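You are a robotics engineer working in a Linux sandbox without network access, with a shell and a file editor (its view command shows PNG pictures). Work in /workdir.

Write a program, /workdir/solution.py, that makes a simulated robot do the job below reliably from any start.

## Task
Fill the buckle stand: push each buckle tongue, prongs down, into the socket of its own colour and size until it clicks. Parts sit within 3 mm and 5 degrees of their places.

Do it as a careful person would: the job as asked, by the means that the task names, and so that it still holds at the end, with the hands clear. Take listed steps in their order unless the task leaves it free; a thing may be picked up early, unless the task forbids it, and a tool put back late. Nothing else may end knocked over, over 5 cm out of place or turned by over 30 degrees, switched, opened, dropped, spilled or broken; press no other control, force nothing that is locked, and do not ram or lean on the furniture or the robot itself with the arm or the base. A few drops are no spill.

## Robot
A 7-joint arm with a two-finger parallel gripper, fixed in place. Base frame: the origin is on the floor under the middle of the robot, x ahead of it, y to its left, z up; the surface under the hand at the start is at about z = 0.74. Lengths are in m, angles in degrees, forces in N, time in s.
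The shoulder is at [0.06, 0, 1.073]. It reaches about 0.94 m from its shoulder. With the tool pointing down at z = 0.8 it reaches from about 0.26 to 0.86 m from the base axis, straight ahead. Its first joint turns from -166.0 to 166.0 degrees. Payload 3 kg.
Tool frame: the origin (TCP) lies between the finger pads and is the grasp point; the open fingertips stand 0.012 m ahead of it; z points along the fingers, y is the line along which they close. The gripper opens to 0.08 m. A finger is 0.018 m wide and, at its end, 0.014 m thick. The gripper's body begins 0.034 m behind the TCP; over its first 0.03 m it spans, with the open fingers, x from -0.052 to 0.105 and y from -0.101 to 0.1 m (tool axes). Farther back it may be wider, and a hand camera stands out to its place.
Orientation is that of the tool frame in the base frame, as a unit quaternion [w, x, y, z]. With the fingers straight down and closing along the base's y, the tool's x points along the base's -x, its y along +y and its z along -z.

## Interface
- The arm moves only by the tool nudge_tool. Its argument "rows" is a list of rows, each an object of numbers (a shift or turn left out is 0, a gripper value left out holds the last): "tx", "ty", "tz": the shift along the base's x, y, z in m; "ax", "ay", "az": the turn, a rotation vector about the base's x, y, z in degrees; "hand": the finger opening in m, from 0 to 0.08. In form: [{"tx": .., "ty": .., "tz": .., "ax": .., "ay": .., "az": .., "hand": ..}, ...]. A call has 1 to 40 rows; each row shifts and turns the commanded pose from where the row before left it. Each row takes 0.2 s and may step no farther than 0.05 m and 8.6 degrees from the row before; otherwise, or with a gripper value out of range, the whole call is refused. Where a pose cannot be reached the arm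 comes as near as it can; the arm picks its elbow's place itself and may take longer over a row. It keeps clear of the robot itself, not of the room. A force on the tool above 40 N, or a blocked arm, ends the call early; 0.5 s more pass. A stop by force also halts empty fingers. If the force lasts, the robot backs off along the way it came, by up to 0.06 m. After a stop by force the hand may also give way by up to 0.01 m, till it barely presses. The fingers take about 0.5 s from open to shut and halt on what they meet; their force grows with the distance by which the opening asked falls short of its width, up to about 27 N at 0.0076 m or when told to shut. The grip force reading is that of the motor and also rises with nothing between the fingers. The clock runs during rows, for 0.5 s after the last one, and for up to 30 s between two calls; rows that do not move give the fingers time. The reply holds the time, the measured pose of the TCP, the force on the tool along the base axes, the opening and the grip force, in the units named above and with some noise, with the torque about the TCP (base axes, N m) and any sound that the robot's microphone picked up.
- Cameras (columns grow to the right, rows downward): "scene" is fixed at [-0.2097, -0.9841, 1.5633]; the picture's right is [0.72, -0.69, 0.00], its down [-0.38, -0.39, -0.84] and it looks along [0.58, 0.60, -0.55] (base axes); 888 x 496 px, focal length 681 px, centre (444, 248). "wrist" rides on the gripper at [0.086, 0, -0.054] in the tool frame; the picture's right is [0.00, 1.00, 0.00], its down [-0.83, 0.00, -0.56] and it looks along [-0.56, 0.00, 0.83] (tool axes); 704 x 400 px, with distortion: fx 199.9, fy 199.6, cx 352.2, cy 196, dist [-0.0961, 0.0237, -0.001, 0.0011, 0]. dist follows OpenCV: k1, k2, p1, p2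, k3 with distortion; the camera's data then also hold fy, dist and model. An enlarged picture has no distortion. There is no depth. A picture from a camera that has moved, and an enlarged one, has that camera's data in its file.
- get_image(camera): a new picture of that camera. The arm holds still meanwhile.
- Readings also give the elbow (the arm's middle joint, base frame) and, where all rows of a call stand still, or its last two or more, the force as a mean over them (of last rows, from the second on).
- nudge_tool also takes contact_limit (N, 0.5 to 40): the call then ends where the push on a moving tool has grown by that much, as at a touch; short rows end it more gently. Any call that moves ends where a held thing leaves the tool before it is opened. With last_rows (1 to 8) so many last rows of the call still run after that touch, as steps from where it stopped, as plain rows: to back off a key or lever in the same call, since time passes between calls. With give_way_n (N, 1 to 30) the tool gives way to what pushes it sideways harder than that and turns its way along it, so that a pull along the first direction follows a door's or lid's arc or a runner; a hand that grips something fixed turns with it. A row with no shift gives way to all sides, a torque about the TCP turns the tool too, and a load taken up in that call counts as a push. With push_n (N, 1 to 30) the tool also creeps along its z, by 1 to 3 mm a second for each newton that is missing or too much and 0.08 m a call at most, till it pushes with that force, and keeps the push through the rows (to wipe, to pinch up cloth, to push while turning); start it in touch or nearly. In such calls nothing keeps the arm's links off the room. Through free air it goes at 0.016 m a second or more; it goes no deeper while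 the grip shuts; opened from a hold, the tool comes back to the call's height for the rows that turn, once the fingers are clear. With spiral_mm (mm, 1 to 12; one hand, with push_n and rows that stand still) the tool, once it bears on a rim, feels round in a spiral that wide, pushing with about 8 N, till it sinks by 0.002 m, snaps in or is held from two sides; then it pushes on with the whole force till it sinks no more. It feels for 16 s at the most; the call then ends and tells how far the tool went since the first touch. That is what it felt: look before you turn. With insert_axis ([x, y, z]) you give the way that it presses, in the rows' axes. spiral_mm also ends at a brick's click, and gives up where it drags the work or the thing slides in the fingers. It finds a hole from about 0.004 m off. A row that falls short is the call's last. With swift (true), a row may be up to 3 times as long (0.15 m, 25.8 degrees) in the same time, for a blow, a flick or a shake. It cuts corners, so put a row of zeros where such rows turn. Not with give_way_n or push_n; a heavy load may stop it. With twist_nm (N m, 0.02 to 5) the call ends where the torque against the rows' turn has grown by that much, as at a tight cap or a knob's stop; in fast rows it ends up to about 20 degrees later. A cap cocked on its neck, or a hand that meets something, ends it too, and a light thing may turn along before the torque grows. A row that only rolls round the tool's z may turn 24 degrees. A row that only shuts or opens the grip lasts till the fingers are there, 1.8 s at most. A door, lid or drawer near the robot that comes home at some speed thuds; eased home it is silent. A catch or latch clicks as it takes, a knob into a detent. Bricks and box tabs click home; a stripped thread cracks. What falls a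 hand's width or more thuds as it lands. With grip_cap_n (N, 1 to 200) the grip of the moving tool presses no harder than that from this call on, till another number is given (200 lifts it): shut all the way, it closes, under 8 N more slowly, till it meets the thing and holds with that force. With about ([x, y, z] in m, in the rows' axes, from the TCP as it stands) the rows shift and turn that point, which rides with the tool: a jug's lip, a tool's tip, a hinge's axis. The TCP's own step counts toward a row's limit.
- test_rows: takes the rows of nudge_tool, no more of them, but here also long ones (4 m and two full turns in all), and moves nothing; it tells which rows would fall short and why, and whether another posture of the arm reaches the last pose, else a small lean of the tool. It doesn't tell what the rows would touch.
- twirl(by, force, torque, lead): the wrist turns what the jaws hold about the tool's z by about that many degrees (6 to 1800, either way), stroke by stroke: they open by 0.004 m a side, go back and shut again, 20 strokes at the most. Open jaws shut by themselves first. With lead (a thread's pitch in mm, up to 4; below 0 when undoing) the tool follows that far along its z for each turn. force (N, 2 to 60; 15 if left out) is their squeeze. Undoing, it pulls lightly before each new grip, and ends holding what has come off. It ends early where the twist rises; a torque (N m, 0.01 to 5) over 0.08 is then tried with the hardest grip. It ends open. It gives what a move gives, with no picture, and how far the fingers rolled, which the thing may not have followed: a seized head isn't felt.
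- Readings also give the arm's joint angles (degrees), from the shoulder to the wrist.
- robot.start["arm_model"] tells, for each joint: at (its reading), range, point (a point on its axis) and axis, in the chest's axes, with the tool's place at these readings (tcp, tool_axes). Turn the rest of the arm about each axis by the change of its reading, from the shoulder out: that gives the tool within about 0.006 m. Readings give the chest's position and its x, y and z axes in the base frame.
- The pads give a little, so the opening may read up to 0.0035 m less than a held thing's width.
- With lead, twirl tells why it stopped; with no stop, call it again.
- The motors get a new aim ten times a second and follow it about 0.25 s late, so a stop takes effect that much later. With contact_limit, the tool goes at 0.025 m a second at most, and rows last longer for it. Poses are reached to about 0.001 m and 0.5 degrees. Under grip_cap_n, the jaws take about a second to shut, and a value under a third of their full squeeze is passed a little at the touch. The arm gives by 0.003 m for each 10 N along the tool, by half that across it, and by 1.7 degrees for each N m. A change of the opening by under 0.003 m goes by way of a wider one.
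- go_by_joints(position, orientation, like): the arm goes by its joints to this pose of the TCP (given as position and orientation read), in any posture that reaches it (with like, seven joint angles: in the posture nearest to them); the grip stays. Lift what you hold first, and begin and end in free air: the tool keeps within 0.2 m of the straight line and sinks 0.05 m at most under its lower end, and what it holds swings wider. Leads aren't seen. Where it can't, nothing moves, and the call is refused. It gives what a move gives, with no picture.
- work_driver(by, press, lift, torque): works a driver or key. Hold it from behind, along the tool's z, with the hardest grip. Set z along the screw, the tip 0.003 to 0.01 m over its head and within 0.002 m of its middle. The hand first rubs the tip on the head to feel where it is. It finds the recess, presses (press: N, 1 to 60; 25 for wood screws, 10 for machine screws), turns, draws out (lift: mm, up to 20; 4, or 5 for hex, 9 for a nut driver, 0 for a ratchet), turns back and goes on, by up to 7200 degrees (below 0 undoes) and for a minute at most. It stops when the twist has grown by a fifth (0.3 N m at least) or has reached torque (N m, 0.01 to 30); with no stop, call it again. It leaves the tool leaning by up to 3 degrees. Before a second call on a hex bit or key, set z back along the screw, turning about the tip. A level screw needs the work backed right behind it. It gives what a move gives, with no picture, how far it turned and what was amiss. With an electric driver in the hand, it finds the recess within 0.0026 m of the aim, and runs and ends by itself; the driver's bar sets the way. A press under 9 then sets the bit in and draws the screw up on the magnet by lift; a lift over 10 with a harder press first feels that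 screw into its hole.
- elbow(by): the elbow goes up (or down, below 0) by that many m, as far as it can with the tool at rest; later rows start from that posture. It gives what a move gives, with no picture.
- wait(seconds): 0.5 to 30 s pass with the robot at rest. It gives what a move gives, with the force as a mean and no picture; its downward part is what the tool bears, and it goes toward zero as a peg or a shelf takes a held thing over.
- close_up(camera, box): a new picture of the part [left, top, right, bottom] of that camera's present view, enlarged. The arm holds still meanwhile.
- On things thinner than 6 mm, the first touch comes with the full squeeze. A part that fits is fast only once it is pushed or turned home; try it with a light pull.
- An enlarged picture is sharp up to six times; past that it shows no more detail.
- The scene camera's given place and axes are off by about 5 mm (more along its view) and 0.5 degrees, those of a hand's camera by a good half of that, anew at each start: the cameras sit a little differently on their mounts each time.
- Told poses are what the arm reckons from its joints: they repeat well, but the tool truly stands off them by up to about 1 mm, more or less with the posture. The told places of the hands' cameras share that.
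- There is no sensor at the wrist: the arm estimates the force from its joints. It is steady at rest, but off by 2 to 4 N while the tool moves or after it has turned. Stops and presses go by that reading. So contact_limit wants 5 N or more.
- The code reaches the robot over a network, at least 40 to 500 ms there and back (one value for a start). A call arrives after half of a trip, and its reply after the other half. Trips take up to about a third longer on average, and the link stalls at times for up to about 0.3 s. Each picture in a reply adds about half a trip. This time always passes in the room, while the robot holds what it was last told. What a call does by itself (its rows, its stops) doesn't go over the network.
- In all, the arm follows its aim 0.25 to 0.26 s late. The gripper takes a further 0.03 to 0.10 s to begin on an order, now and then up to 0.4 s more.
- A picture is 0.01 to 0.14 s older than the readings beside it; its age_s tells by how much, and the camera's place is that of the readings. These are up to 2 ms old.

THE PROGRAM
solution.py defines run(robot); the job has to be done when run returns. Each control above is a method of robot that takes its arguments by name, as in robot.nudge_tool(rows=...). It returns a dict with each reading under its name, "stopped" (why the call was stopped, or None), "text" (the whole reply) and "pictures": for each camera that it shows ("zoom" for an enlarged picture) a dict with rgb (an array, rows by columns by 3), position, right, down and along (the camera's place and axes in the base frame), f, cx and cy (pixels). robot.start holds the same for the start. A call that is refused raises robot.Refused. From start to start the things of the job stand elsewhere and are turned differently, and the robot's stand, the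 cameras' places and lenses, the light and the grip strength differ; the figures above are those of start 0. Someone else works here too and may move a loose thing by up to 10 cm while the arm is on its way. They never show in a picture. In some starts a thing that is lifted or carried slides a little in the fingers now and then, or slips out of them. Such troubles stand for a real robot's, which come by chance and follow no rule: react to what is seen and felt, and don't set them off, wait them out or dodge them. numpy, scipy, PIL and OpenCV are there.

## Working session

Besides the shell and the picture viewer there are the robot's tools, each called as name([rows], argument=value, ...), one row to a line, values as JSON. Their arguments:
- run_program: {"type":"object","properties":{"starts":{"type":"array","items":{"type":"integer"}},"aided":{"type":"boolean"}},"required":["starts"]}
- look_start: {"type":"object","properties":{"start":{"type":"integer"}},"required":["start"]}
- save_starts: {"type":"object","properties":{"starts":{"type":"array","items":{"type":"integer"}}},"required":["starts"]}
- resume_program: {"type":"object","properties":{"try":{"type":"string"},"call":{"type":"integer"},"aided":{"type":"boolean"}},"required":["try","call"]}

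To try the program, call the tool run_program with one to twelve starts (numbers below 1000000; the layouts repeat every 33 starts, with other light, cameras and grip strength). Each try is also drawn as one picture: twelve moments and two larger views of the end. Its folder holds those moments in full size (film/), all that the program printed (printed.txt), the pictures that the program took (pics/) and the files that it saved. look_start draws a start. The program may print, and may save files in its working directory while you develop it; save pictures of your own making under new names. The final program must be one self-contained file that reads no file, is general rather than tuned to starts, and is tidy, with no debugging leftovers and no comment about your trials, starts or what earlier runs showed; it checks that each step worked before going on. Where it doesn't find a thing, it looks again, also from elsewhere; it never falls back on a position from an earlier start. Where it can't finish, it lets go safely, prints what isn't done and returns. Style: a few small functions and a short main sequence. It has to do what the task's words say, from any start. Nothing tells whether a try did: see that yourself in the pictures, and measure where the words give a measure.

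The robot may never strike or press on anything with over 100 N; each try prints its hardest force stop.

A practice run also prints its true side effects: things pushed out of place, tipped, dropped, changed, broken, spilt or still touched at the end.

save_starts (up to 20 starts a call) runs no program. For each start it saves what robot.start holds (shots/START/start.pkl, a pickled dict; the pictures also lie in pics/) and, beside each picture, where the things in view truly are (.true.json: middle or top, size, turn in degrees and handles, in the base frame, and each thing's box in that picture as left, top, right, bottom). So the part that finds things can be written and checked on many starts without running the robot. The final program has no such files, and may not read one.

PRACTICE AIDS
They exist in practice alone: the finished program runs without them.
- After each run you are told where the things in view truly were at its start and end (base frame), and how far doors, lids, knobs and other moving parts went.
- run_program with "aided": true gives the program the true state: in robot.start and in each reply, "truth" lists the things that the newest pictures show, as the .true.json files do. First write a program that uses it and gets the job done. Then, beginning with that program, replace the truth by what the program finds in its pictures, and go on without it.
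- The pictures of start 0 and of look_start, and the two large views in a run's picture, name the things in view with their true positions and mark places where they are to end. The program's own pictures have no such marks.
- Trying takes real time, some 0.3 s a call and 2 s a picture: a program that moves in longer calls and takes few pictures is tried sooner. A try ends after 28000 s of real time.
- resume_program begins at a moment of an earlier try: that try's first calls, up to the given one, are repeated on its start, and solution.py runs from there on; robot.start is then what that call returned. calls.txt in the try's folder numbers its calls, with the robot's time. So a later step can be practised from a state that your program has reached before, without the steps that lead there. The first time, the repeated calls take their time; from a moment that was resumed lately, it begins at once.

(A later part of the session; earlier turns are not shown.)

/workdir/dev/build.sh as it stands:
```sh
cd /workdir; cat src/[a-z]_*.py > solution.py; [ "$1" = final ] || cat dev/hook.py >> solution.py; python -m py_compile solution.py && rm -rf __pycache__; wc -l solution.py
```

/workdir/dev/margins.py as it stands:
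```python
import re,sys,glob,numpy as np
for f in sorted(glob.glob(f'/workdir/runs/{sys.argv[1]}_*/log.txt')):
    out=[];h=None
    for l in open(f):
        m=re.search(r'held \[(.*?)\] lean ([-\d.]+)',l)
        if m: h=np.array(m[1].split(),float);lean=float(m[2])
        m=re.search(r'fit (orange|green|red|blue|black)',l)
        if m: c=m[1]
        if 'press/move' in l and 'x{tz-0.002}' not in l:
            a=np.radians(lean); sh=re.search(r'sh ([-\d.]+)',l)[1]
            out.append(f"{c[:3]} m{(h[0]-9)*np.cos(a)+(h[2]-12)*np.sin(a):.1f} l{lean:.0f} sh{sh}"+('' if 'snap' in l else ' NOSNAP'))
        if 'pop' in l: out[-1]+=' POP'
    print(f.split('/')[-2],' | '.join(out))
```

```bash
cd /workdir; cat src/f_job.py; cat dev/hook.py; cat dev/sum.sh
```

```text
# ---------------------------------------------------------------- looking round

def find_fixtures(arm):
    """The stand and the leaflet.  If they aren't seen, the arm swings out of the way and it looks again."""
    home = arm.joints
    for swing, camera in itertools.product((0, 30, -30), ('scene', 'wrist')):
        if abs(arm.joints[0] - home[0] - swing) > 5:
            arm.swing(home + np.eye(7)[0] * swing)
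        view = arm.look(camera)
        stand, score = stand_fit(view, [stand_guess(view)])
        if score > 0.5:
            stand, _ = stand_fit(arm.look(camera, apply(stand, stand_shape().corners)), [stand])
            leaflet = leaflet_guess(view, stand @ frame(turn=UP * 180 * (stand[:3, 1] @ stand[:3, 3] < 0)))
            if leaflet is not None:
                return camera, view.pose, stand, leaflet
    raise Trouble('the stand and its leaflet were not found')


def lookout(arm, room, across, turn):
    """Go where the hand camera overlooks the table in front of the stand."""
    tool = room.leaflet @ frame((across, -0.16, 0.2), UP * (turn - 90)) @ frame(turn=(180, 0, 0))
    arm.travel(room, arm.model.postures(tool))


def viewpoints(arm, room):
    """Each camera in turn: first with the arm where it is, then with the arm at places along the table."""
    yield from ('wrist', 'scene')
    if not arm.load:
        arm.grip(0.08)
    for across, turn in ((0, 0), (-0.2, 30), (0.2, -30), (-0.2, -60), (0.2, 60)):
        with contextlib.suppress(Trouble):
            lookout(arm, room, across, turn)
            yield from ('wrist', 'scene')


def survey(arm):
    """Find the stand, the leaflet and the tongues, and true up both cameras on the stand."""
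    camera, eye, seen, leaflet = find_fixtures(arm)
    room, sightings = Room(level(seen), level(leaflet)), []
    for across, turn in ((-0.05, -50), (0, 0), (0.05, 50)):
        lookout(arm, room, across, turn)
        view = arm.look('wrist', apply(room.stand, stand_shape().corners))
        stand, score = stand_fit(view, [room.stand, stand_guess(view)])
        if score > 0.6:
            sightings.append((view.pose, stand))
    if not sightings:
        raise Trouble('the hand camera does not see the stand')
    arm.offsets['wrist'], room.stand = camera_offset(sightings)
    room.leaflet = level(room.stand @ inv(seen) @ leaflet)
    if camera == 'scene':
        arm.offsets['scene'] = inv(eye) @ room.stand @ inv(seen) @ eye
    for camera in ('wrist', 'scene'):
        spot_tongues(arm, room, camera)
    return room


def spot_stand(room, view):
    """Note the stand's new place if it has been moved.  Returns whether it was seen."""
    guess = stand_guess(view)
    pose, score = stand_fit(view, [] if guess is None else [room.stand, guess], room.filled)
    if score > 0.6 and not near(pose, room.stand, 0.007, 2):
        room.stand = level(pose)
    return score > 0.6


def spot_tongues(arm, room, camera, wanted=None):
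    """Look once, and measure the wanted tongue and any that lies where none was known.  Returns whether it was seen."""
    view, found = arm.look(camera), False
    spot_stand(room, view)
    for buckle in [b for b in BUCKLES if b not in room.filled]:
        hidden = [apply(room.leaflet, LEAFLET), apply(room.stand, buckle.column(False))]
        if buckle.colour == 'black':
            hidden += [apply(room.stand, BASE)] + [apply(arm.pose, tip) for tip in fingertips(arm.gap)]
        known = apply(room.loose[buckle], buckle.middle) if buckle in room.loose else room.stand[:3, 3]
        places = [place for place, area in view.patches(buckle.colour, TABLE + buckle.thick / 2, hidden)
                  if 0.15 < area / buckle.width / (buckle.body + buckle.prong) < 3 and room.on_table(place)]
        for place in sorted(places, key=lambda place: norm(place - known))[:3]:
            if buckle is not wanted and buckle in room.loose and norm(place - known) < 0.02:
                break
            pose, score = tongue_guess(arm.look(camera, place + box((-40, 40), (-40, 40), (0,))), buckle, place)
            if score > 0.5:
                room.loose[buckle], found = pose, found or buckle is wanted
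                room.seen_table.append(apply(pose, buckle.tongue.corners))
                break
    return found


def find_tongue(arm, room, buckle):
    if not any(spot_tongues(arm, room, camera, buckle) for camera in viewpoints(arm, room)):
        raise Trouble('the tongue was not found')


def find_stand(arm, room):
    if not any(spot_stand(room, arm.look(camera)) for camera in viewpoints(arm, room)):
        raise Trouble('the stand was not found')


def measure_held(arm):
    """Measure the tongue's pose in the hand, where it may have slid or turned between the pads."""
    view, fits = arm.look('wrist', apply(arm.pose @ arm.held, arm.load.tongue.corners * 1.15)), []
    for turn, x, z in itertools.product((0, 15, -15, 30, -30), (0, 0.007, -0.007), (0, 0.007, -0.007)):
        guess = arm.pose @ frame((x, 0, z), (0, turn, 0)) @ arm.held
        fits.append(fit(view, arm.load.tongue, guess, (4, 4, 4, 6, 3, 3), view.pixels(guess[:3, 3], 3 * MM)))
        if best(fits)[1] > 0.75:
            break
    pose, score = best(fits)
    if score < 0.5:
        raise Trouble('it cannot be made out in the hand')
    arm.held = inv(arm.pose) @ pose


def measure_socket(arm, room, buckle):
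    """Measure the stand around one socket.  Returns whether it is still where it was."""
    view = arm.look('wrist', apply(room.stand, box((-100, 100), (-30, 30), (20, 80)) + buckle.mouth * (1, 0, 0)))
    shape, unit = stand_shape(room.filled, base=False), view.pixels(apply(room.stand, buckle.mouth), 2.5 * MM)
    pose, score = best(fit(view, shape, room.stand, (3 * k, 3 * k, 1.5, 0.1, 0.1, 0.7 * k), unit * k) for k in (1, 3))
    if score > 0.5:
        room.stand = pose
    return score > 0.5


# ---------------------------------------------------------------- the job

def pick(arm, room, buckle):
    """Pick a tongue up, once it has been seen from right above to lie where the grasp was planned."""
    find_tongue(arm, room, buckle)
    for _ in range(5):
        planned = room.loose[buckle]
        tool, opening, postures = plan_pick(arm.model, room, buckle)
        if abs(arm.gap - min(opening, 0.08)) > 0.003:
            arm.grip(opening)
        arm.travel(room, postures)
        find_tongue(arm, room, buckle)
        change = level(room.loose[buckle] @ inv(planned), 0)
        if near(change @ tool, tool, 0.003, 4) and near(raised(tool, LIFT), arm.pose, 0.005, 3):
            break
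    else:
        raise Trouble('the tongue keeps moving')
    tool = change @ tool
    arm.move(raised(tool, 0.025))
    if not arm.move(tool, 0.004, contact_limit=8) and not near(arm.pose, tool, 0.003, 3):
        raise Trouble('the hand touched something on its way down')
    arm.grip(0)
    if arm.gap < 0.006:
        raise Trouble('the fingers shut on nothing')
    place = apply(room.loose[buckle], buckle.middle)
    pose, score = tongue_guess(arm.look('wrist', place + box((-35, 35), (-35, 35), (0,))), buckle, place)
    arm.load, arm.held = buckle, inv(arm.pose) @ (pose if score > 0.5 else room.loose[buckle])
    arm.move(raised(tool, LIFT))
    measure_held(arm)


def let_go(arm, room, buckle):
    """Lay a held tongue down, if possible where it is easy to pick up, and lift the empty hand clear."""
    if arm.load:
        opening = min(arm.gap + PLAY, 0.08)
        plan = next(filter(None, (plan_lay_down(arm.model, room, arm.load, arm.held, opening, leans)
                                  for leans in ((45, 50), ()))), None)
        if plan:
            arm.travel(room, plan[1])
        height = apply(arm.pose @ arm.held, arm.load.tongue.corners)[:, 2].min() - TABLE
        arm.move(raised(arm.pose, -height - 0.003), 0.003, contact_limit=6)
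        room.loose[arm.load] = arm.pose @ arm.held
        arm.grip(opening)
    if arm.pose[2, 3] < TABLE + LIFT:
        if arm.gap < buckle.width + 0.005:
            arm.grip(buckle.width + 0.012)
        arm.move(raised(arm.pose, LIFT))


def align(arm, room, buckle):
    """Bring the prongs just above the socket.  Returns the tool pose at which the tongue is home."""
    for _ in range(6):
        measure_held(arm)
        if not suits_socket(arm.held):
            raise Trouble('the tongue has turned in the fingers')
        if not measure_socket(arm, room, buckle):
            arm.move(raised(arm.pose, LIFT))
            find_stand(arm, room)
            arm.travel(room, socket_approaches(arm.model, room, buckle, arm.held))
            continue
        home = room.seat(buckle, arm.held) @ inv(arm.held)
        hover = raised(home, buckle.prong + 0.006)
        if near(arm.pose, hover, 0.002, 1.5):
            return home
        arm.move(hover)
    raise Trouble('the tongue does not settle over its socket')


def enter(arm, room, buckle, home):
    """Feel the prongs into the socket's mouth.  Returns whether they are in."""
    for aside in (0, 0.8, -0.8, 1.6, -1.6):
        line = frame(room.stand[:3, 1] * aside * MM) @ home
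        arm.move(raised(line, buckle.prong + 0.003))
        arm.move(raised(line, buckle.prong - 0.012), 0.002, contact_limit=7)
        if arm.pose[2, 3] < home[2, 3] + buckle.prong - 0.006:
            return True
    return False


def press(arm, home):
    """Push the tongue down by stages until it clicks, and try it with a light pull.  Returns whether it is fast."""
    arm.latched = False
    for depth in np.arange(0.002, 0.02, 0.004):
        arm.move(raised(arm.aim, home[2, 3] - depth - arm.aim[2, 3]), 0.003, contact_limit=25)
        if arm.latched or arm.force[2] > 25:
            break
    seated = arm.pose
    arm.move(raised(seated, 0.002), 0.002)
    risen = arm.pose[2, 3] - seated[2, 3]
    arm.move(seated)
    return arm.latched and risen < 0.001


def release(arm, buckle):
    """Open the hand and draw it back.  If the catch lets go meanwhile, take hold again.  Returns whether it held."""
    seated = arm.aim
    arm.grip(buckle.width + 0.008)
    arm.move(seated @ frame(UP * -0.05))
    if arm.latched:
        return True
    arm.move(seated, 0.005, contact_limit=8)
    arm.grip(0)
    arm.load = buckle
    return False


def insert(arm, room, buckle):
    """Put a tongue that is held the right way into its socket until it is fast, and draw the hand back."""
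    if not (arm.load is buckle and socket_approaches(arm.model, room, buckle, arm.held)):
        return
    arm.travel(room, socket_approaches(arm.model, room, buckle, arm.held))
    for _ in range(3):
        home = align(arm, room, buckle)
        if enter(arm, room, buckle, home) and press(arm, home) and release(arm, buckle):
            room.filled.append(buckle)
            del room.loose[buckle]
            return
        arm.move(raised(arm.pose, home[2, 3] + buckle.prong + 0.01 - arm.pose[2, 3]), 0.005)
    raise Trouble('it does not click home')


@contextlib.contextmanager
def reporting(subject):
    """Print a trouble and go on."""
    try:
        yield
    except Trouble as trouble:
        print(f'{subject}: {trouble}')


def fill(arm, room, buckle, attempts):
    """Bring one tongue into its socket, by way of a better place on the table if need be."""
    for step in (pick, insert, let_go) * attempts:
        if buckle not in room.filled and not (step is pick and arm.load):
            with reporting(f'{buckle.colour} tongue'):
                step(arm, room, buckle)


def run(robot):
    arm, filled = Arm(robot), []
    with reporting('Stopped'):
        room = survey(arm)
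        filled = room.filled
        for buckle in BUCKLES * 2:
            fill(arm, room, buckle, 4)
        lookout(arm, room, 0, 0)
    missing = [buckle.colour for buckle in BUCKLES if buckle not in filled]
    print(f"Not done: the tongues in {', '.join(missing)} are not home." if missing else 'All five tongues are home.')


# ======== development hook
import pickle, sys, time, traceback
np.set_printoptions(precision=4, suppress=True, linewidth=220)
_LOG=open('log.txt','w') if __name__!='offline' else sys.stdout
_print=print
def print(*a):
    _print(*a,file=_LOG,flush=True)
    if sys._getframe(1).f_code.co_name in('reporting','run','_run'): _print(*a)
SHOTS, TRUTH, NCALL, ROOM, ARM = [], {}, [0], [None], [None]
_call, _look, _fit, _run, _tg, _mh = Arm.call, Arm.look, fit, run, tongue_guess, measure_held
def _who(n=2): 
    f=sys._getframe(n); names=[]
    while f and f.f_code.co_name not in('run','_run','fill'):
        if f.f_code.co_name[0] not in '<_': names.append(f.f_code.co_name[:6])
        f=f.f_back
    return '/'.join(names[::-1])
def _true_tongue(b,t):
    a=np.radians(t['yaw']+90);u=np.array([np.cos(a),np.sin(a),0]); T=frame(np.array(t['centre'])-u*(b.prong-b.body)/2); T[:3,:3]=np.c_[np.cross(UP,-u),UP,-u]; return T
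class _Spy:
    def __init__(s,real): s.real,s.Refused,s.start,s.last=real,real.Refused,real.start,None
    def __getattr__(s,n):
        def f(**k):
            NCALL[0]+=1; s.last=None; r=s.last=getattr(s.real,n)(**k)
            if n=='close_up' and 'heard' in r['text']: print(NCALL[0],'close_up',r['text'][r['text'].index('heard'):][:40])
            for t in r.get('truth') or []:
                key=t['name'].split()[0]; old=TRUTH.get(key); TRUTH[key]=t; a=ARM[0]
                if old and not (a.load and a.load.colour==key) and (norm(np.subtract(old['centre'],t['centre']))>.006 or abs((old['yaw']-t['yaw']+180)%360-180)>6) and not any(b.colour==key for b in (ROOM[0].filled if ROOM[0] else [])): print(f"   {NCALL[0]} MOVED {key} {old['centre']} {old['yaw']} -> {t['centre']} {t['yaw']} tilt {t.get('tilt')}")
            return r
        return f
def _rel(arm):
    if not arm.load or 'insert' not in _who() or 'travel' in _who(): return ''
    R=ROOM[0]; T=arm.pose@arm.held; b=min(BUCKLES,key=lambda b:norm(apply(R.stand,b.mouth)-T[:3,3])); tip=apply(inv(R.stand)@T,UP*-b.prong)-b.mouth; sg=np.sign(R.stand[:3,1]@R.leaflet[:3,1])
    return f"TIP {(tip*1e3*[1,sg,1]).round(1)} sh {(tip[2]+b.prong)*1e3:.1f} Fy {arm.force@R.stand[:3,1]*sg:.1f}"
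def _c(self, control, aim, **a):
    try: return _call(self, control, aim, **a)
    finally:
        r=self.robot.last
        if r is None: print(NCALL[0],'REFUSED',np.round(a.get('like',0)).astype(int))
        else:
            what=(f"{len(a['rows'])}x"+str({k:round(v,4) for k,v in a['rows'][0].items() if abs(v)>(5e-5 if k[0]=='t' else .05) or k=='hand'})+str({k:v for k,v in a.items() if k!='rows'} or '')).replace("'",'').replace(': ','') if 'rows' in a else str(np.round(a.get('like',0)).astype(int))
            extra=[l for l in r['text'].split('\n') if l.split(':')[0] not in('clock','position','orientation','contact_force','torque','finger_gap','grip_force','joint angles','elbow','chest position','chest axes','mean force') and 'joints allow' not in l]
            print(' '.join(f"{NCALL[0]:3d} t{r['clock']:.0f} {_who()} {what} p{self.pose[:3,3]} e{((self.pose-aim)[:3,3]*1e3).round(1)} F{self.force} g{self.gap} q{self.joints.round().astype(int)}".split()),(r['stopped'] or '')[:110],_rel(self),[e for e in extra if e!=r['stopped']] or '')
def _l(self, camera, points=None):
    v=_look(self, camera, points); v.shot=dict(tag=f'{NCALL[0]} {camera} {_who()}',pic={**v.picture,'rgb':cv2.imencode('.png',v.picture['rgb'])[1]},offset=self.offsets[camera],fits=[],T=self.pose,held=self.held if self.load else None,gap=self.gap,truth=dict(TRUTH),points=points); SHOTS.append(v.shot); return v
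def _name(shape): return next((b.colour for b in BUCKLES if b.tongue is shape),'stand')
def _f(view, shape, pose, free, reach=12):
    P,s=_fit(view, shape, pose, free, reach)
    if 'tongue_guess' not in (sys._getframe(1).f_code.co_qualname):
        view.shot['fits'].append((_name(shape),P,s,pose)); D=inv(pose)@P
        if len(view.shot['fits'])<4 and 'spot_s' not in _who() and (reach<view.pixels(P[:3,3],.0045) or _name(shape)!='stand'): print(f"   {view.shot['tag']} fit {_name(shape)} {s:.2f} moved {(D[:3,3]*1e3).round(1)} {turn_between(np.eye(4),D).round(1)}")
    return P,s
def _t(view,b,place):
    P,s=_tg(view,b,place); view.shot['fits'].append((b.colour,P,s,place)); t=TRUTH.get(b.colour)
    print(f"   {view.shot['tag']} guess {b.colour} {s:.2f} at {apply(P,b.middle)} up {P[2,:3].round(2)} yaw {np.degrees(np.arctan2(-P[1,2],-P[0,2]))-90:.1f}", f"true {t['centre']} {t['yaw']} {t['tilt']}" if t else '')
    return P,s
def _m(arm):
    _mh(arm); H=arm.held; f=SHOTS[-1]['fits']
    print(f"   held {(H[:3,3]*1e3).round(1)} lean {np.degrees(np.arctan2(-H[2,2],-H[0,2])):.1f} x {H[:3,0].round(3)} tries {len(f)} best {max(x[2] for x in f):.2f}")
Arm.call, Arm.look, fit, tongue_guess, measure_held = _c, _l, _f, _t, _m
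_survey=survey
def survey(arm):
    ARM[0]=arm; room=ROOM[0]=_survey(arm); o=arm.offsets
    print('SURVEY wrist',(o['wrist'][:3,3]*1e3).round(1),turn_between(np.eye(4),o['wrist']).round(2),'stand',room.stand[:3,3],turn_between(np.eye(4),room.stand).round(1),'leaflet',room.leaflet[:3,3],'true',TRUTH.get('buckle'),[b.colour for b in room.loose]); pickle.dump((room.stand,room.leaflet,o),open('room.pkl','wb')); return room
_ss=spot_stand
def spot_stand(room,view):
    old=room.stand; r=_ss(room,view); view.shot['fits']=[]
    if room.stand is not old: print(f"   {view.shot['tag']} STAND UPDATE {((room.stand-old)[:3,3]*1e3).round(1)} {turn_between(old,room.stand).round(1)}")
    elif not r: print(f"   {view.shot['tag']} stand unseen")
    return r
def run(robot):
    try: _run(_Spy(robot))
    except Exception: print(traceback.format_exc())
    finally: pickle.dump(SHOTS,open('shots.pkl','wb'))
for d in /workdir/runs/$1_*; do echo "== $(basename $d)"; grep -E "MOVED|tongue:|STAND|REFUSED|Stopped|Not done|All five|Traceback|Error|heard: [^s]|heard: snap[^']|left|stopped"  $d/log.txt | grep -v "let_go.move.*the force on the tool changed" | cut -c1-${2:-200}; done
```

```bash
cd /workdir; bash dev/build.sh; ls runs | tail -5
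```

```text
1048 solution.py
014_start6
015_start21
016_start21
017_start21
018_start17
```

run_program(starts=[11,12,17,21,28,38,40,41,42,43,46,47], aided=true)

```text
start 11: the program ran to its end; ended at 391 s after 259 calls; force stops 0; side effects: none; picture: runs/019_start11/film.png
truly, at the start (base frame, m): buckle stand middle [0.451, 0.502, 0.781], turned -55.0 degrees; orange buckle tongue middle [0.693, 0.177, 0.746], turned -55.0 degrees; green buckle tongue middle [0.266, 0.461, 0.746], turned -24.0 degrees; red buckle tongue middle [0.8, 0.352, 0.747], turned -100.0 degrees; blue buckle tongue middle [0.31, 0.673, 0.747], turned -45.0 degrees; black buckle tongue middle [0.409, 0.334, 0.748], turned -63.0 degrees
truly, at the end (base frame, m): buckle stand middle [0.451, 0.502, 0.781], turned -55.0 degrees; orange buckle tongue middle [0.375, 0.611, 0.805], turned 124.0 degrees; green buckle tongue middle [0.405, 0.568, 0.807], turned 125.0 degrees; red buckle tongue middle [0.438, 0.52, 0.81], turned 125.0 degrees; blue buckle tongue middle [0.475, 0.466, 0.812], turned 125.0 degrees; black buckle tongue middle [0.518, 0.406, 0.817], turned 125.0 degrees; leaflet middle [0.599, 0.622, 0.873], turned -44.0 degrees
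All five tongues are home.

start 12: the program ran to its end; ended at 322 s after 249 calls; force stops 0; side effects: none; picture: runs/019_start12/film.png
truly, at the start (base frame, m): buckle stand middle [0.559, 0.375, 0.781], turned 136.0 degrees; orange buckle tongue middle [0.71, 0.171, 0.746], turned -22.0 degrees; green buckle tongue middle [0.326, 0.611, 0.746], turned -97.0 degrees; red buckle tongue middle [0.818, 0.205, 0.747], turned -49.0 degrees; blue buckle tongue middle [0.431, 0.704, 0.747], turned -44.0 degrees; black buckle tongue middle [0.446, 0.26, 0.748], turned -35.0 degrees
truly, at the end (base frame, m): buckle stand middle [0.559, 0.375, 0.781], turned 136.0 degrees; orange buckle tongue middle [0.654, 0.282, 0.805], turned 136.0 degrees; green buckle tongue middle [0.616, 0.319, 0.807], turned 136.0 degrees; red buckle tongue middle [0.574, 0.359, 0.81], turned 136.0 degrees; blue buckle tongue middle [0.528, 0.404, 0.812], turned 136.0 degrees; black buckle tongue middle [0.475, 0.456, 0.817], turned 136.0 degrees; leaflet middle [0.648, 0.529, 0.873], turned -42.0 degrees
All five tongues are home.

start 17: the program ran to its end; ended at 392 s after 258 calls; force stops 0; side effects: none; picture: runs/019_start17/film.png
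truly, at the start (base frame, m): buckle stand middle [0.77, -0.185, 0.781], turned -99.0 degrees; orange buckle tongue middle [0.657, -0.551, 0.746], turned -56.0 degrees; green buckle tongue middle [0.598, 0.072, 0.746], turned -88.0 degrees; red buckle tongue middle [0.75, -0.447, 0.747], turned -128.0 degrees; blue buckle tongue middle [0.832, 0.047, 0.747], turned -71.0 degrees; black buckle tongue middle [0.635, -0.164, 0.748], turned -62.0 degrees
truly, at the end (base frame, m): buckle stand middle [0.77, -0.185, 0.781], turned -99.0 degrees; orange buckle tongue middle [0.79, -0.054, 0.805], turned 82.0 degrees; green buckle tongue middle [0.782, -0.106, 0.807], turned 82.0 degrees; red buckle tongue middle [0.774, -0.164, 0.81], turned 82.0 degrees; blue buckle tongue middle [0.764, -0.228, 0.812], turned 82.0 degrees; black buckle tongue middle [0.753, -0.301, 0.817], turned 82.0 degrees; leaflet middle [0.959, -0.265, 0.873], turned -92.0 degrees
All five tongues are home.

start 21: the program ran to its end; ended at 365 s after 259 calls; force stops 0; side effects: none; picture: runs/019_start21/film.png
truly, at the start (base frame, m): buckle stand middle [0.669, -0.258, 0.781], turned -89.0 degrees; orange buckle tongue middle [0.523, -0.479, 0.746], turned -57.0 degrees; green buckle tongue middle [0.577, 0.067, 0.746], turned -118.0 degrees; red buckle tongue middle [0.739, -0.472, 0.747], turned -98.0 degrees; blue buckle tongue middle [0.586, -0.032, 0.747], turned -43.0 degrees; black buckle tongue middle [0.55, -0.187, 0.748], turned -86.0 degrees
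truly, at the end (base frame, m): buckle stand middle [0.669, -0.258, 0.781], turned -89.0 degrees; orange buckle tongue middle [0.667, -0.125, 0.805], turned 91.0 degrees; green buckle tongue middle [0.668, -0.177, 0.807], turned 91.0 degrees; red buckle tongue middle [0.669, -0.236, 0.81], turned 91.0 degrees; blue buckle tongue middle [0.67, -0.301, 0.812], turned 91.0 degrees; black buckle tongue middle [0.671, -0.375, 0.817], turned 91.0 degrees; leaflet middle [0.846, -0.192, 0.873], turned -85.0 degrees
All five tongues are home.

start 28: the program ran to its end; ended at 382 s after 264 calls; force stops 0; side effects: none; picture: runs/019_start28/film.png
truly, at the start (base frame, m): buckle stand middle [0.425, 0.339, 0.781], turned -53.0 degrees; orange buckle tongue middle [0.454, 0.048, 0.746], turned 1.0 degrees; green buckle tongue middle [0.209, 0.379, 0.746], turned -62.0 degrees; red buckle tongue middle [0.617, 0.121, 0.747], turned -98.0 degrees; blue buckle tongue middle [0.217, 0.521, 0.747], turned -72.0 degrees; black buckle tongue middle [0.262, 0.258, 0.748], turned -38.0 degrees
truly, at the end (base frame, m): buckle stand middle [0.425, 0.339, 0.781], turned -53.0 degrees; orange buckle tongue middle [0.344, 0.444, 0.805], turned 127.0 degrees; green buckle tongue middle [0.376, 0.403, 0.807], turned 128.0 degrees; red buckle tongue middle [0.412, 0.356, 0.81], turned 127.0 degrees; blue buckle tongue middle [0.451, 0.304, 0.812], turned 128.0 degrees; black buckle tongue middle [0.496, 0.246, 0.817], turned 127.0 degrees; leaflet middle [0.581, 0.442, 0.873], turned -44.0 degrees
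All five tongues are home.

start 38: the program ran to its end; ended at 322 s after 309 calls; force stops 0; side effects: none; picture: runs/019_start38/film.png
truly, at the start (base frame, m): buckle stand middle [0.579, 0.446, 0.781], turned -47.0 degrees; orange buckle tongue middle [0.774, 0.225, 0.746], turned 11.0 degrees; green buckle tongue middle [0.378, 0.555, 0.746], turned -89.0 degrees; red buckle tongue middle [0.662, 0.215, 0.747], turned -53.0 degrees; blue buckle tongue middle [0.504, 0.739, 0.747], turned -65.0 degrees; black buckle tongue middle [0.531, 0.299, 0.748], turned -73.0 degrees
truly, at the end (base frame, m): buckle stand middle [0.579, 0.446, 0.781], turned -47.0 degrees; orange buckle tongue middle [0.489, 0.544, 0.805], turned 133.0 degrees; green buckle tongue middle [0.524, 0.505, 0.807], turned 133.0 degrees; red buckle tongue middle [0.564, 0.462, 0.81], turned 133.0 degrees; blue buckle tongue middle [0.608, 0.414, 0.812], turned 133.0 degrees; black buckle tongue middle [0.658, 0.36, 0.817], turned 133.0 degrees; leaflet middle [0.771, 0.499, 0.873], turned -45.0 degrees
red tongue: the tongue keeps moving
red tongue: the tongue keeps moving
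red tongue: the tongue keeps moving
red tongue: the tongue keeps moving
All five tongues are home.

start 40: the program ran to its end; ended at 307 s after 225 calls; force stops 0; side effects: none; picture: runs/019_start40/film.png
truly, at the start (base frame, m): buckle stand middle [0.439, 0.518, 0.781], turned -32.0 degrees; orange buckle tongue middle [0.593, 0.299, 0.746], turned -38.0 degrees; green buckle tongue middle [0.184, 0.543, 0.746], turned -49.0 degrees; red buckle tongue middle [0.728, 0.433, 0.747], turned -54.0 degrees; blue buckle tongue middle [0.16, 0.76, 0.747], turned -11.0 degrees; black buckle tongue middle [0.308, 0.42, 0.748], turned -71.0 degrees
truly, at the end (base frame, m): buckle stand middle [0.439, 0.518, 0.781], turned -32.0 degrees; orange buckle tongue middle [0.327, 0.589, 0.805], turned 148.0 degrees; green buckle tongue middle [0.371, 0.561, 0.807], turned 147.0 degrees; red buckle tongue middle [0.421, 0.53, 0.81], turned 148.0 degrees; blue buckle tongue middle [0.476, 0.495, 0.812], turned 148.0 degrees; black buckle tongue middle [0.538, 0.455, 0.817], turned 148.0 degrees; leaflet middle [0.572, 0.671, 0.873], turned -45.0 degrees
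All five tongues are home.

start 41: the program ran to its end; ended at 300 s after 240 calls; force stops 0; side effects: none; picture: runs/019_start41/film.png
truly, at the start (base frame, m): buckle stand middle [0.538, 0.34, 0.781], turned -40.0 degrees; orange buckle tongue middle [0.649, -0.032, 0.746], turned -32.0 degrees; green buckle tongue middle [0.34, 0.473, 0.746], turned -76.0 degrees; red buckle tongue middle [0.772, 0.081, 0.747], turned -99.0 degrees; blue buckle tongue middle [0.378, 0.595, 0.747], turned -60.0 degrees; black buckle tongue middle [0.55, 0.141, 0.748], turned -55.0 degrees
truly, at the end (base frame, m): buckle stand middle [0.538, 0.34, 0.781], turned -40.0 degrees; orange buckle tongue middle [0.436, 0.425, 0.805], turned 141.0 degrees; green buckle tongue middle [0.476, 0.391, 0.807], turned 141.0 degrees; red buckle tongue middle [0.521, 0.354, 0.81], turned 140.0 degrees; blue buckle tongue middle [0.571, 0.312, 0.812], turned 140.0 degrees; black buckle tongue middle [0.628, 0.265, 0.817], turned 140.0 degrees; leaflet middle [0.739, 0.401, 0.873], turned -43.0 degrees
All five tongues are home.

start 42: the program ran to its end; ended at 318 s after 237 calls; force stops 0; side effects: none; picture: runs/019_start42/film.png
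truly, at the start (base frame, m): buckle stand middle [0.59, 0.222, 0.781], turned -38.0 degrees; orange buckle tongue middle [0.658, -0.113, 0.746], turned -28.0 degrees; green buckle tongue middle [0.253, 0.308, 0.746], turned -42.0 degrees; red buckle tongue middle [0.787, 0.012, 0.747], turned -42.0 degrees; blue buckle tongue middle [0.468, 0.503, 0.747], turned -9.0 degrees; black buckle tongue middle [0.535, 0.104, 0.748], turned -71.0 degrees
truly, at the end (base frame, m): buckle stand middle [0.59, 0.222, 0.781], turned -38.0 degrees; orange buckle tongue middle [0.485, 0.304, 0.805], turned 142.0 degrees; green buckle tongue middle [0.526, 0.272, 0.807], turned 141.0 degrees; red buckle tongue middle [0.572, 0.235, 0.81], turned 142.0 degrees; blue buckle tongue middle [0.623, 0.195, 0.812], turned 142.0 degrees; black buckle tongue middle [0.681, 0.149, 0.817], turned 141.0 degrees; leaflet middle [0.767, 0.309, 0.873], turned -42.0 degrees
All five tongues are home.

start 43: the program ran to its end; ended at 237 s after 206 calls; force stops 0; side effects: none; picture: runs/019_start43/film.png
truly, at the start (base frame, m): buckle stand middle [0.698, 0.266, 0.781], turned -36.0 degrees; orange buckle tongue middle [0.71, 0.025, 0.746], turned 7.0 degrees; green buckle tongue middle [0.426, 0.295, 0.746], turned -26.0 degrees; red buckle tongue middle [0.851, 0.108, 0.747], turned -47.0 degrees; blue buckle tongue middle [0.527, 0.551, 0.747], turned -35.0 degrees; black buckle tongue middle [0.569, 0.149, 0.748], turned -61.0 degrees
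truly, at the end (base frame, m): buckle stand middle [0.698, 0.266, 0.781], turned -36.0 degrees; orange buckle tongue middle [0.59, 0.343, 0.805], turned 145.0 degrees; green buckle tongue middle [0.632, 0.313, 0.807], turned 144.0 degrees; red buckle tongue middle [0.68, 0.278, 0.81], turned 144.0 degrees; blue buckle tongue middle [0.733, 0.24, 0.812], turned 144.0 degrees; black buckle tongue middle [0.793, 0.197, 0.817], turned 144.0 degrees; leaflet middle [0.819, 0.424, 0.873], turned -45.0 degrees
All five tongues are home.

start 46: the program ran to its end; ended at 248 s after 215 calls; force stops 0; side effects: none; picture: runs/019_start46/film.png
truly, at the start (base frame, m): buckle stand middle [0.719, 0.207, 0.781], turned 138.0 degrees; orange buckle tongue middle [0.798, -0.062, 0.746], turned -29.0 degrees; green buckle tongue middle [0.395, 0.324, 0.746], turned -64.0 degrees; red buckle tongue middle [0.864, -0.023, 0.747], turned -43.0 degrees; blue buckle tongue middle [0.462, 0.533, 0.747], turned -47.0 degrees; black buckle tongue middle [0.502, 0.258, 0.748], turned -30.0 degrees
truly, at the end (base frame, m): buckle stand middle [0.719, 0.207, 0.781], turned 138.0 degrees; orange buckle tongue middle [0.818, 0.117, 0.805], turned 138.0 degrees; green buckle tongue middle [0.779, 0.153, 0.807], turned 138.0 degrees; red buckle tongue middle [0.735, 0.192, 0.81], turned 138.0 degrees; blue buckle tongue middle [0.687, 0.236, 0.812], turned 138.0 degrees; black buckle tongue middle [0.632, 0.285, 0.817], turned 138.0 degrees; leaflet middle [0.823, 0.343, 0.873], turned -45.0 degrees
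All five tongues are home.

start 47: the program ran to its end; ended at 263 s after 230 calls; force stops 0; side effects: none; picture: runs/019_start47/film.png
truly, at the start (base frame, m): buckle stand middle [0.623, -0.23, 0.781], turned -93.0 degrees; orange buckle tongue middle [0.448, -0.445, 0.746], turned -30.0 degrees; green buckle tongue middle [0.45, 0.12, 0.746], turned -99.0 degrees; red buckle tongue middle [0.711, -0.477, 0.747], turned -120.0 degrees; blue buckle tongue middle [0.676, 0.171, 0.747], turned -102.0 degrees; black buckle tongue middle [0.482, -0.26, 0.748], turned -59.0 degrees
truly, at the end (base frame, m): buckle stand middle [0.623, -0.23, 0.781], turned -93.0 degrees; orange buckle tongue middle [0.63, -0.097, 0.805], turned 87.0 degrees; green buckle tongue middle [0.627, -0.15, 0.807], turned 87.0 degrees; red buckle tongue middle [0.624, -0.208, 0.81], turned 87.0 degrees; blue buckle tongue middle [0.621, -0.273, 0.812], turned 87.0 degrees; black buckle tongue middle [0.618, -0.347, 0.817], turned 87.0 degrees; leaflet middle [0.808, -0.205, 0.873], turned -88.0 degrees
All five tongues are home.
```

```bash
cd /workdir; bash dev/sum.sh 019 220; python dev/margins.py 019
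```

```text
== 019_start11
93 REFUSED [149  56 -57 133 138  -9 -63]
95 REFUSED [149  56 -57 133 138  -9 -63]
96 REFUSED [145  59 -58 128 136  -5 -61]
98 REFUSED [149  56 -57 133 138  -9 -63]
All five tongues are home.
== 019_start12
All five tongues are home.
== 019_start17
   33 MOVED orange [0.657, -0.551, 0.746] -56.0 -> [0.653, -0.544, 0.746] -57.0 tilt 90
   106 MOVED red [0.75, -0.447, 0.747] -128.0 -> [0.752, -0.454, 0.747] -144.0 tilt 87
201 t305 insert/press/move 1x{tz-0.002} p[ 0.7554 -0.227 0.8381] e[ 0.2 -0.2 1. ] F[1.9 0.6 2.2] g0.0451 q[ -58 57 38 92 -118 6 78]  TIP [  0.    0.1 -30.5] sh 2.3 Fy 1.8 ['heard: pop']
All five tongues are home.
== 019_start21
50 t68 insert/press/move 1x{tz-0.002} p[ 0.6589 -0.1255 0.8285] e[ 0. -0.4 0.9] F[-0.4 -0.3 0.2] g0.027 q[ 22 35 -32 120 133 24 -128]  TIP [  0.5   0.5 -23.5] sh 0.9 Fy -0.4 ['heard: pop']
165 t231 insert/press/move 1x{tz-0.002} p[ 0.6603 -0.2364 0.8349] e[ 0.3 -0.2 0.7] F[0.3 0.5 5.4] g0.0391 q[ -31 34 13 111 120 12 -142]  TIP [  0.5   0.7 -29. ] sh 1.0 Fy 0.3 ['heard: pop']
All five tongues are home.
== 019_start28
144 REFUSED [-83  73  79 162 -98  33  74]
146 REFUSED [-83  73  79 162 -98  33  74]
148 REFUSED [-83  73  79 162 -98  33  74]
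All five tongues are home.
== 019_start38
52 t57 insert/press/move 1x{tz-0.002} p[0.4783 0.5344 0.834 ] e[0.2 0.6 1. ] F[-1.5 0.4 1.8] g0.0267 q[ 87 46 -29 104 104 2 -72]  TIP [  0.6   1.1 -23.3] sh 1.1 Fy -0.8 ['heard: pop']
99 t107 insert/press/move 2x{tx0.0004, ty-0.0001, tz0.0019, ax0.1061, ay-0.0887} p[0.517 0.4983 0.8291] e[-0.2 0. -0.5] F[-0.2 0. -0.5] g0.0325 q[ 93 52 -43 104 134 12 -97]  TIP [  0.6   0.3 -25.4] sh 1.3 Fy -0.1 ['heard
red tongue: the tongue keeps moving
red tongue: the tongue keeps moving
red tongue: the tongue keeps moving
red tongue: the tongue keeps moving
293 t304 insert/press/move 1x{tz-0.002} p[0.5564 0.4553 0.8337] e[0.1 0.1 1.2] F[ 1.4 -0.1 2.6] g0.0394 q[ -9 55 50 108 -127 22 90]  TIP [  0.7   0.9 -28.7] sh 1.3 Fy 1.0 ['heard: pop']
All five tongues are home.
== 019_start40
All five tongues are home.
== 019_start41
52 t62 insert/press/move 3x{tz0.0017, ax0.1016} p[0.4297 0.4172 0.8308] e[0.2 0. 0.2] F[ 0.5 -0.3 0.2] g0.0269 q[ 110 41 -54 130 147 26 -117]  TIP [ -0.    0.2 -21.2] sh 3.2 Fy 0.1 ['heard: pop']
All five tongues are home.
== 019_start42
95 t127 insert/press/move 1x{tz-0.002} p[0.5205 0.2637 0.8305] e[ 0.4 -0.2 1.1] F[-0.8 -1.7 4. ] g0.0319 q[ 30 20 -4 139 145 41 -165]  TIP [ -0.3   0.4 -24.9] sh 1.8 Fy -1.8 ['heard: pop']
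All five tongues are home.
== 019_start43
46 t50 insert/enter/move 8x{tz-0.0019}{contact_limit7} p[0.5826 0.3337 0.847 ] e[-0.5 -0.4 11.6] F[0.7 0. 1.9] g0.0276 q[ 44 29 -10 118 119 20 -131] stopped in row 5: the force on the tool changed by as much as was asked
All five tongues are home.
== 019_start46
All five tongues are home.
== 019_start47
92 t106 insert/press/move 3x{tx-0.0003, tz0.0017, ay-0.229} p[ 0.6179 -0.1492 0.8307] e[0.1 0.1 0.1] F[ 0.5 -0.1 -0.5] g0.0325 q[ 26 32 -37 126 139 24 -131]  TIP [ -0.   -0.3 -23.4] sh 3.3 Fy 0.5 ['heard: pop']
All five tongues are home.
019_start11 ora m7.9 l46 sh1.4 | ora m7.9 l46 sh1.4 NOSNAP | gre m5.5 l39 sh1.0 | gre m5.5 l39 sh0.9 NOSNAP | red m4.5 l45 sh1.0 | red m4.5 l45 sh0.9 NOSNAP | blu m7.0 l45 sh1.3 | blu m7.0 l45 sh1.3 NOSNAP | bla m5.0 l45 sh1.2 | bla m5.0 l45 sh1.2 NOSNAP
019_start12 ora m4.8 l46 sh0.6 | ora m4.8 l46 sh0.7 NOSNAP | gre m5.8 l46 sh0.8 | gre m5.8 l46 sh0.8 NOSNAP | red m9.1 l44 sh1.1 | red m9.1 l44 sh1.0 NOSNAP | blu m5.4 l45 sh0.5 | blu m5.4 l45 sh0.6 NOSNAP | bla m5.8 l48 sh0.7 | bla m5.8 l48 sh0.7 NOSNAP
019_start17 ora m3.4 l46 sh1.4 | ora m3.4 l46 sh1.3 NOSNAP | gre m3.5 l46 sh1.2 | gre m3.5 l46 sh1.3 NOSNAP | red m3.9 l46 sh1.3 | red m3.9 l46 sh1.3 NOSNAP | blu m5.2 l45 sh1.3 | blu m5.2 l45 sh1.3 NOSNAP POP | blu m5.2 l44 sh1.3 | blu m5.2 l44 sh1.4 NOSNAP | bla m3.1 l45 sh1.4 | bla m3.1 l45 sh1.4 NOSNAP
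019_start21 ora m6.9 l46 sh0.0 | ora m6.9 l46 sh0.0 NOSNAP POP | ora m6.9 l46 sh0.1 | ora m6.9 l46 sh0.1 NOSNAP | gre m7.7 l46 sh0.3 | gre m7.7 l46 sh0.4 NOSNAP | red m6.7 l46 sh0.3 | red m6.7 l46 sh0.3 NOSNAP POP | red m6.9 l46 sh0.4 | red m6.9 l46 sh0.5 NOSNAP | blu m5.3 l46 sh0.0 | blu m5.3 l46 sh0.0 NOSNAP | bla m6.6 l45 sh-0.0 | bla m6.6 l45 sh-0.0 NOSNAP
019_start28 ora m9.9 l52 sh0.7 | ora m9.9 l52 sh0.9 NOSNAP | gre m6.0 l46 sh0.9 | gre m6.0 l46 sh0.9 NOSNAP | red m7.5 l48 sh0.8 | red m7.5 l48 sh0.8 NOSNAP | blu m13.6 l46 sh1.0 | blu m13.6 l46 sh0.9 NOSNAP | bla m11.8 l48 sh0.8 | bla m11.8 l48 sh0.9 NOSNAP
019_start38 ora m13.4 l52 sh0.1 | ora m13.4 l52 sh0.1 NOSNAP POP | ora m13.4 l52 sh0.1 | ora m13.4 l52 sh0.2 NOSNAP | gre m5.8 l45 sh-0.1 | gre m5.8 l45 sh1.3 NOSNAP POP | gre m5.7 l45 sh0.0 | gre m5.7 l45 sh0.2 NOSNAP | blu m11.1 l44 sh0.2 | blu m11.1 l44 sh0.2 NOSNAP | bla m8.1 l45 sh1.0 NOSNAP | bla m8.1 l45 sh0.2 NOSNAP | red m6.6 l47 sh0.1 | red m6.6 l47 sh0.1 NOSNAP POP | red m6.7 l47 sh-0.1 | red m6.7 l47 sh-0.1 NOSNAP
019_start40 ora m5.9 l46 sh0.7 | ora m5.9 l46 sh0.7 NOSNAP | gre m4.7 l46 sh0.5 | gre m4.7 l46 sh0.5 NOSNAP | red m5.3 l38 sh0.8 | red m5.3 l38 sh0.8 NOSNAP | blu m10.0 l48 sh1.0 | blu m10.0 l48 sh1.0 NOSNAP | bla m6.7 l49 sh0.9 | bla m6.7 l49 sh0.9 NOSNAP
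019_start41 ora m7.1 l46 sh1.0 | ora m7.1 l46 sh3.2 NOSNAP POP | ora m7.1 l45 sh1.0 | ora m7.1 l45 sh1.0 NOSNAP | gre m4.0 l46 sh1.0 | gre m4.0 l46 sh1.0 NOSNAP | red m4.7 l49 sh0.8 | red m4.7 l49 sh0.8 NOSNAP | blu m7.4 l46 sh1.1 | blu m7.4 l46 sh1.1 NOSNAP | bla m11.5 l44 sh1.3 | bla m11.5 l44 sh1.3 NOSNAP
019_start42 ora m4.0 l46 sh0.7 | ora m4.0 l46 sh0.8 NOSNAP | gre m6.4 l32 sh0.7 | gre m6.4 l32 sh0.8 NOSNAP POP | gre m6.6 l32 sh1.2 | gre m6.6 l32 sh1.2 NOSNAP | red m4.6 l46 sh1.2 | red m4.6 l46 sh1.2 NOSNAP | blu m5.2 l39 sh1.2 | blu m5.2 l39 sh1.2 NOSNAP | bla m6.9 l42 sh1.7 | bla m6.9 l42 sh1.7 NOSNAP
019_start43 ora m2.9 l46 sh0.1 | ora m2.9 l46 sh0.1 NOSNAP | gre m5.8 l49 sh0.3 | gre m5.8 l49 sh0.3 NOSNAP | red m9.8 l55 sh0.9 | red m9.8 l55 sh0.9 NOSNAP | blu m9.2 l45 sh0.5 | blu m9.2 l45 sh0.6 NOSNAP | bla m8.5 l45 sh0.9 | bla m8.5 l45 sh0.9 NOSNAP
019_start46 ora m6.4 l45 sh0.3 | ora m6.4 l45 sh0.3 NOSNAP | gre m12.0 l46 sh0.3 | gre m12.0 l46 sh0.3 NOSNAP | red m8.2 l46 sh-0.0 | red m8.2 l46 sh-0.0 NOSNAP | blu m8.1 l45 sh-0.0 | blu m8.1 l45 sh-0.0 NOSNAP | bla m10.7 l45 sh0.1 | bla m10.7 l45 sh0.1 NOSNAP
019_start47 ora m3.7 l46 sh1.0 | ora m3.7 l46 sh1.0 NOSNAP | gre m4.7 l47 sh1.2 | gre m4.7 l47 sh3.3 NOSNAP POP | gre m4.8 l47 sh1.2 | gre m4.8 l47 sh1.2 NOSNAP | red m4.6 l39 sh1.0 | red m4.6 l39 sh1.0 NOSNAP | blu m5.0 l46 sh1.2 | blu m5.0 l46 sh1.2 NOSNAP | bla m4.7 l46 sh1.1 | bla m4.7 l46 sh1.2 NOSNAP
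```

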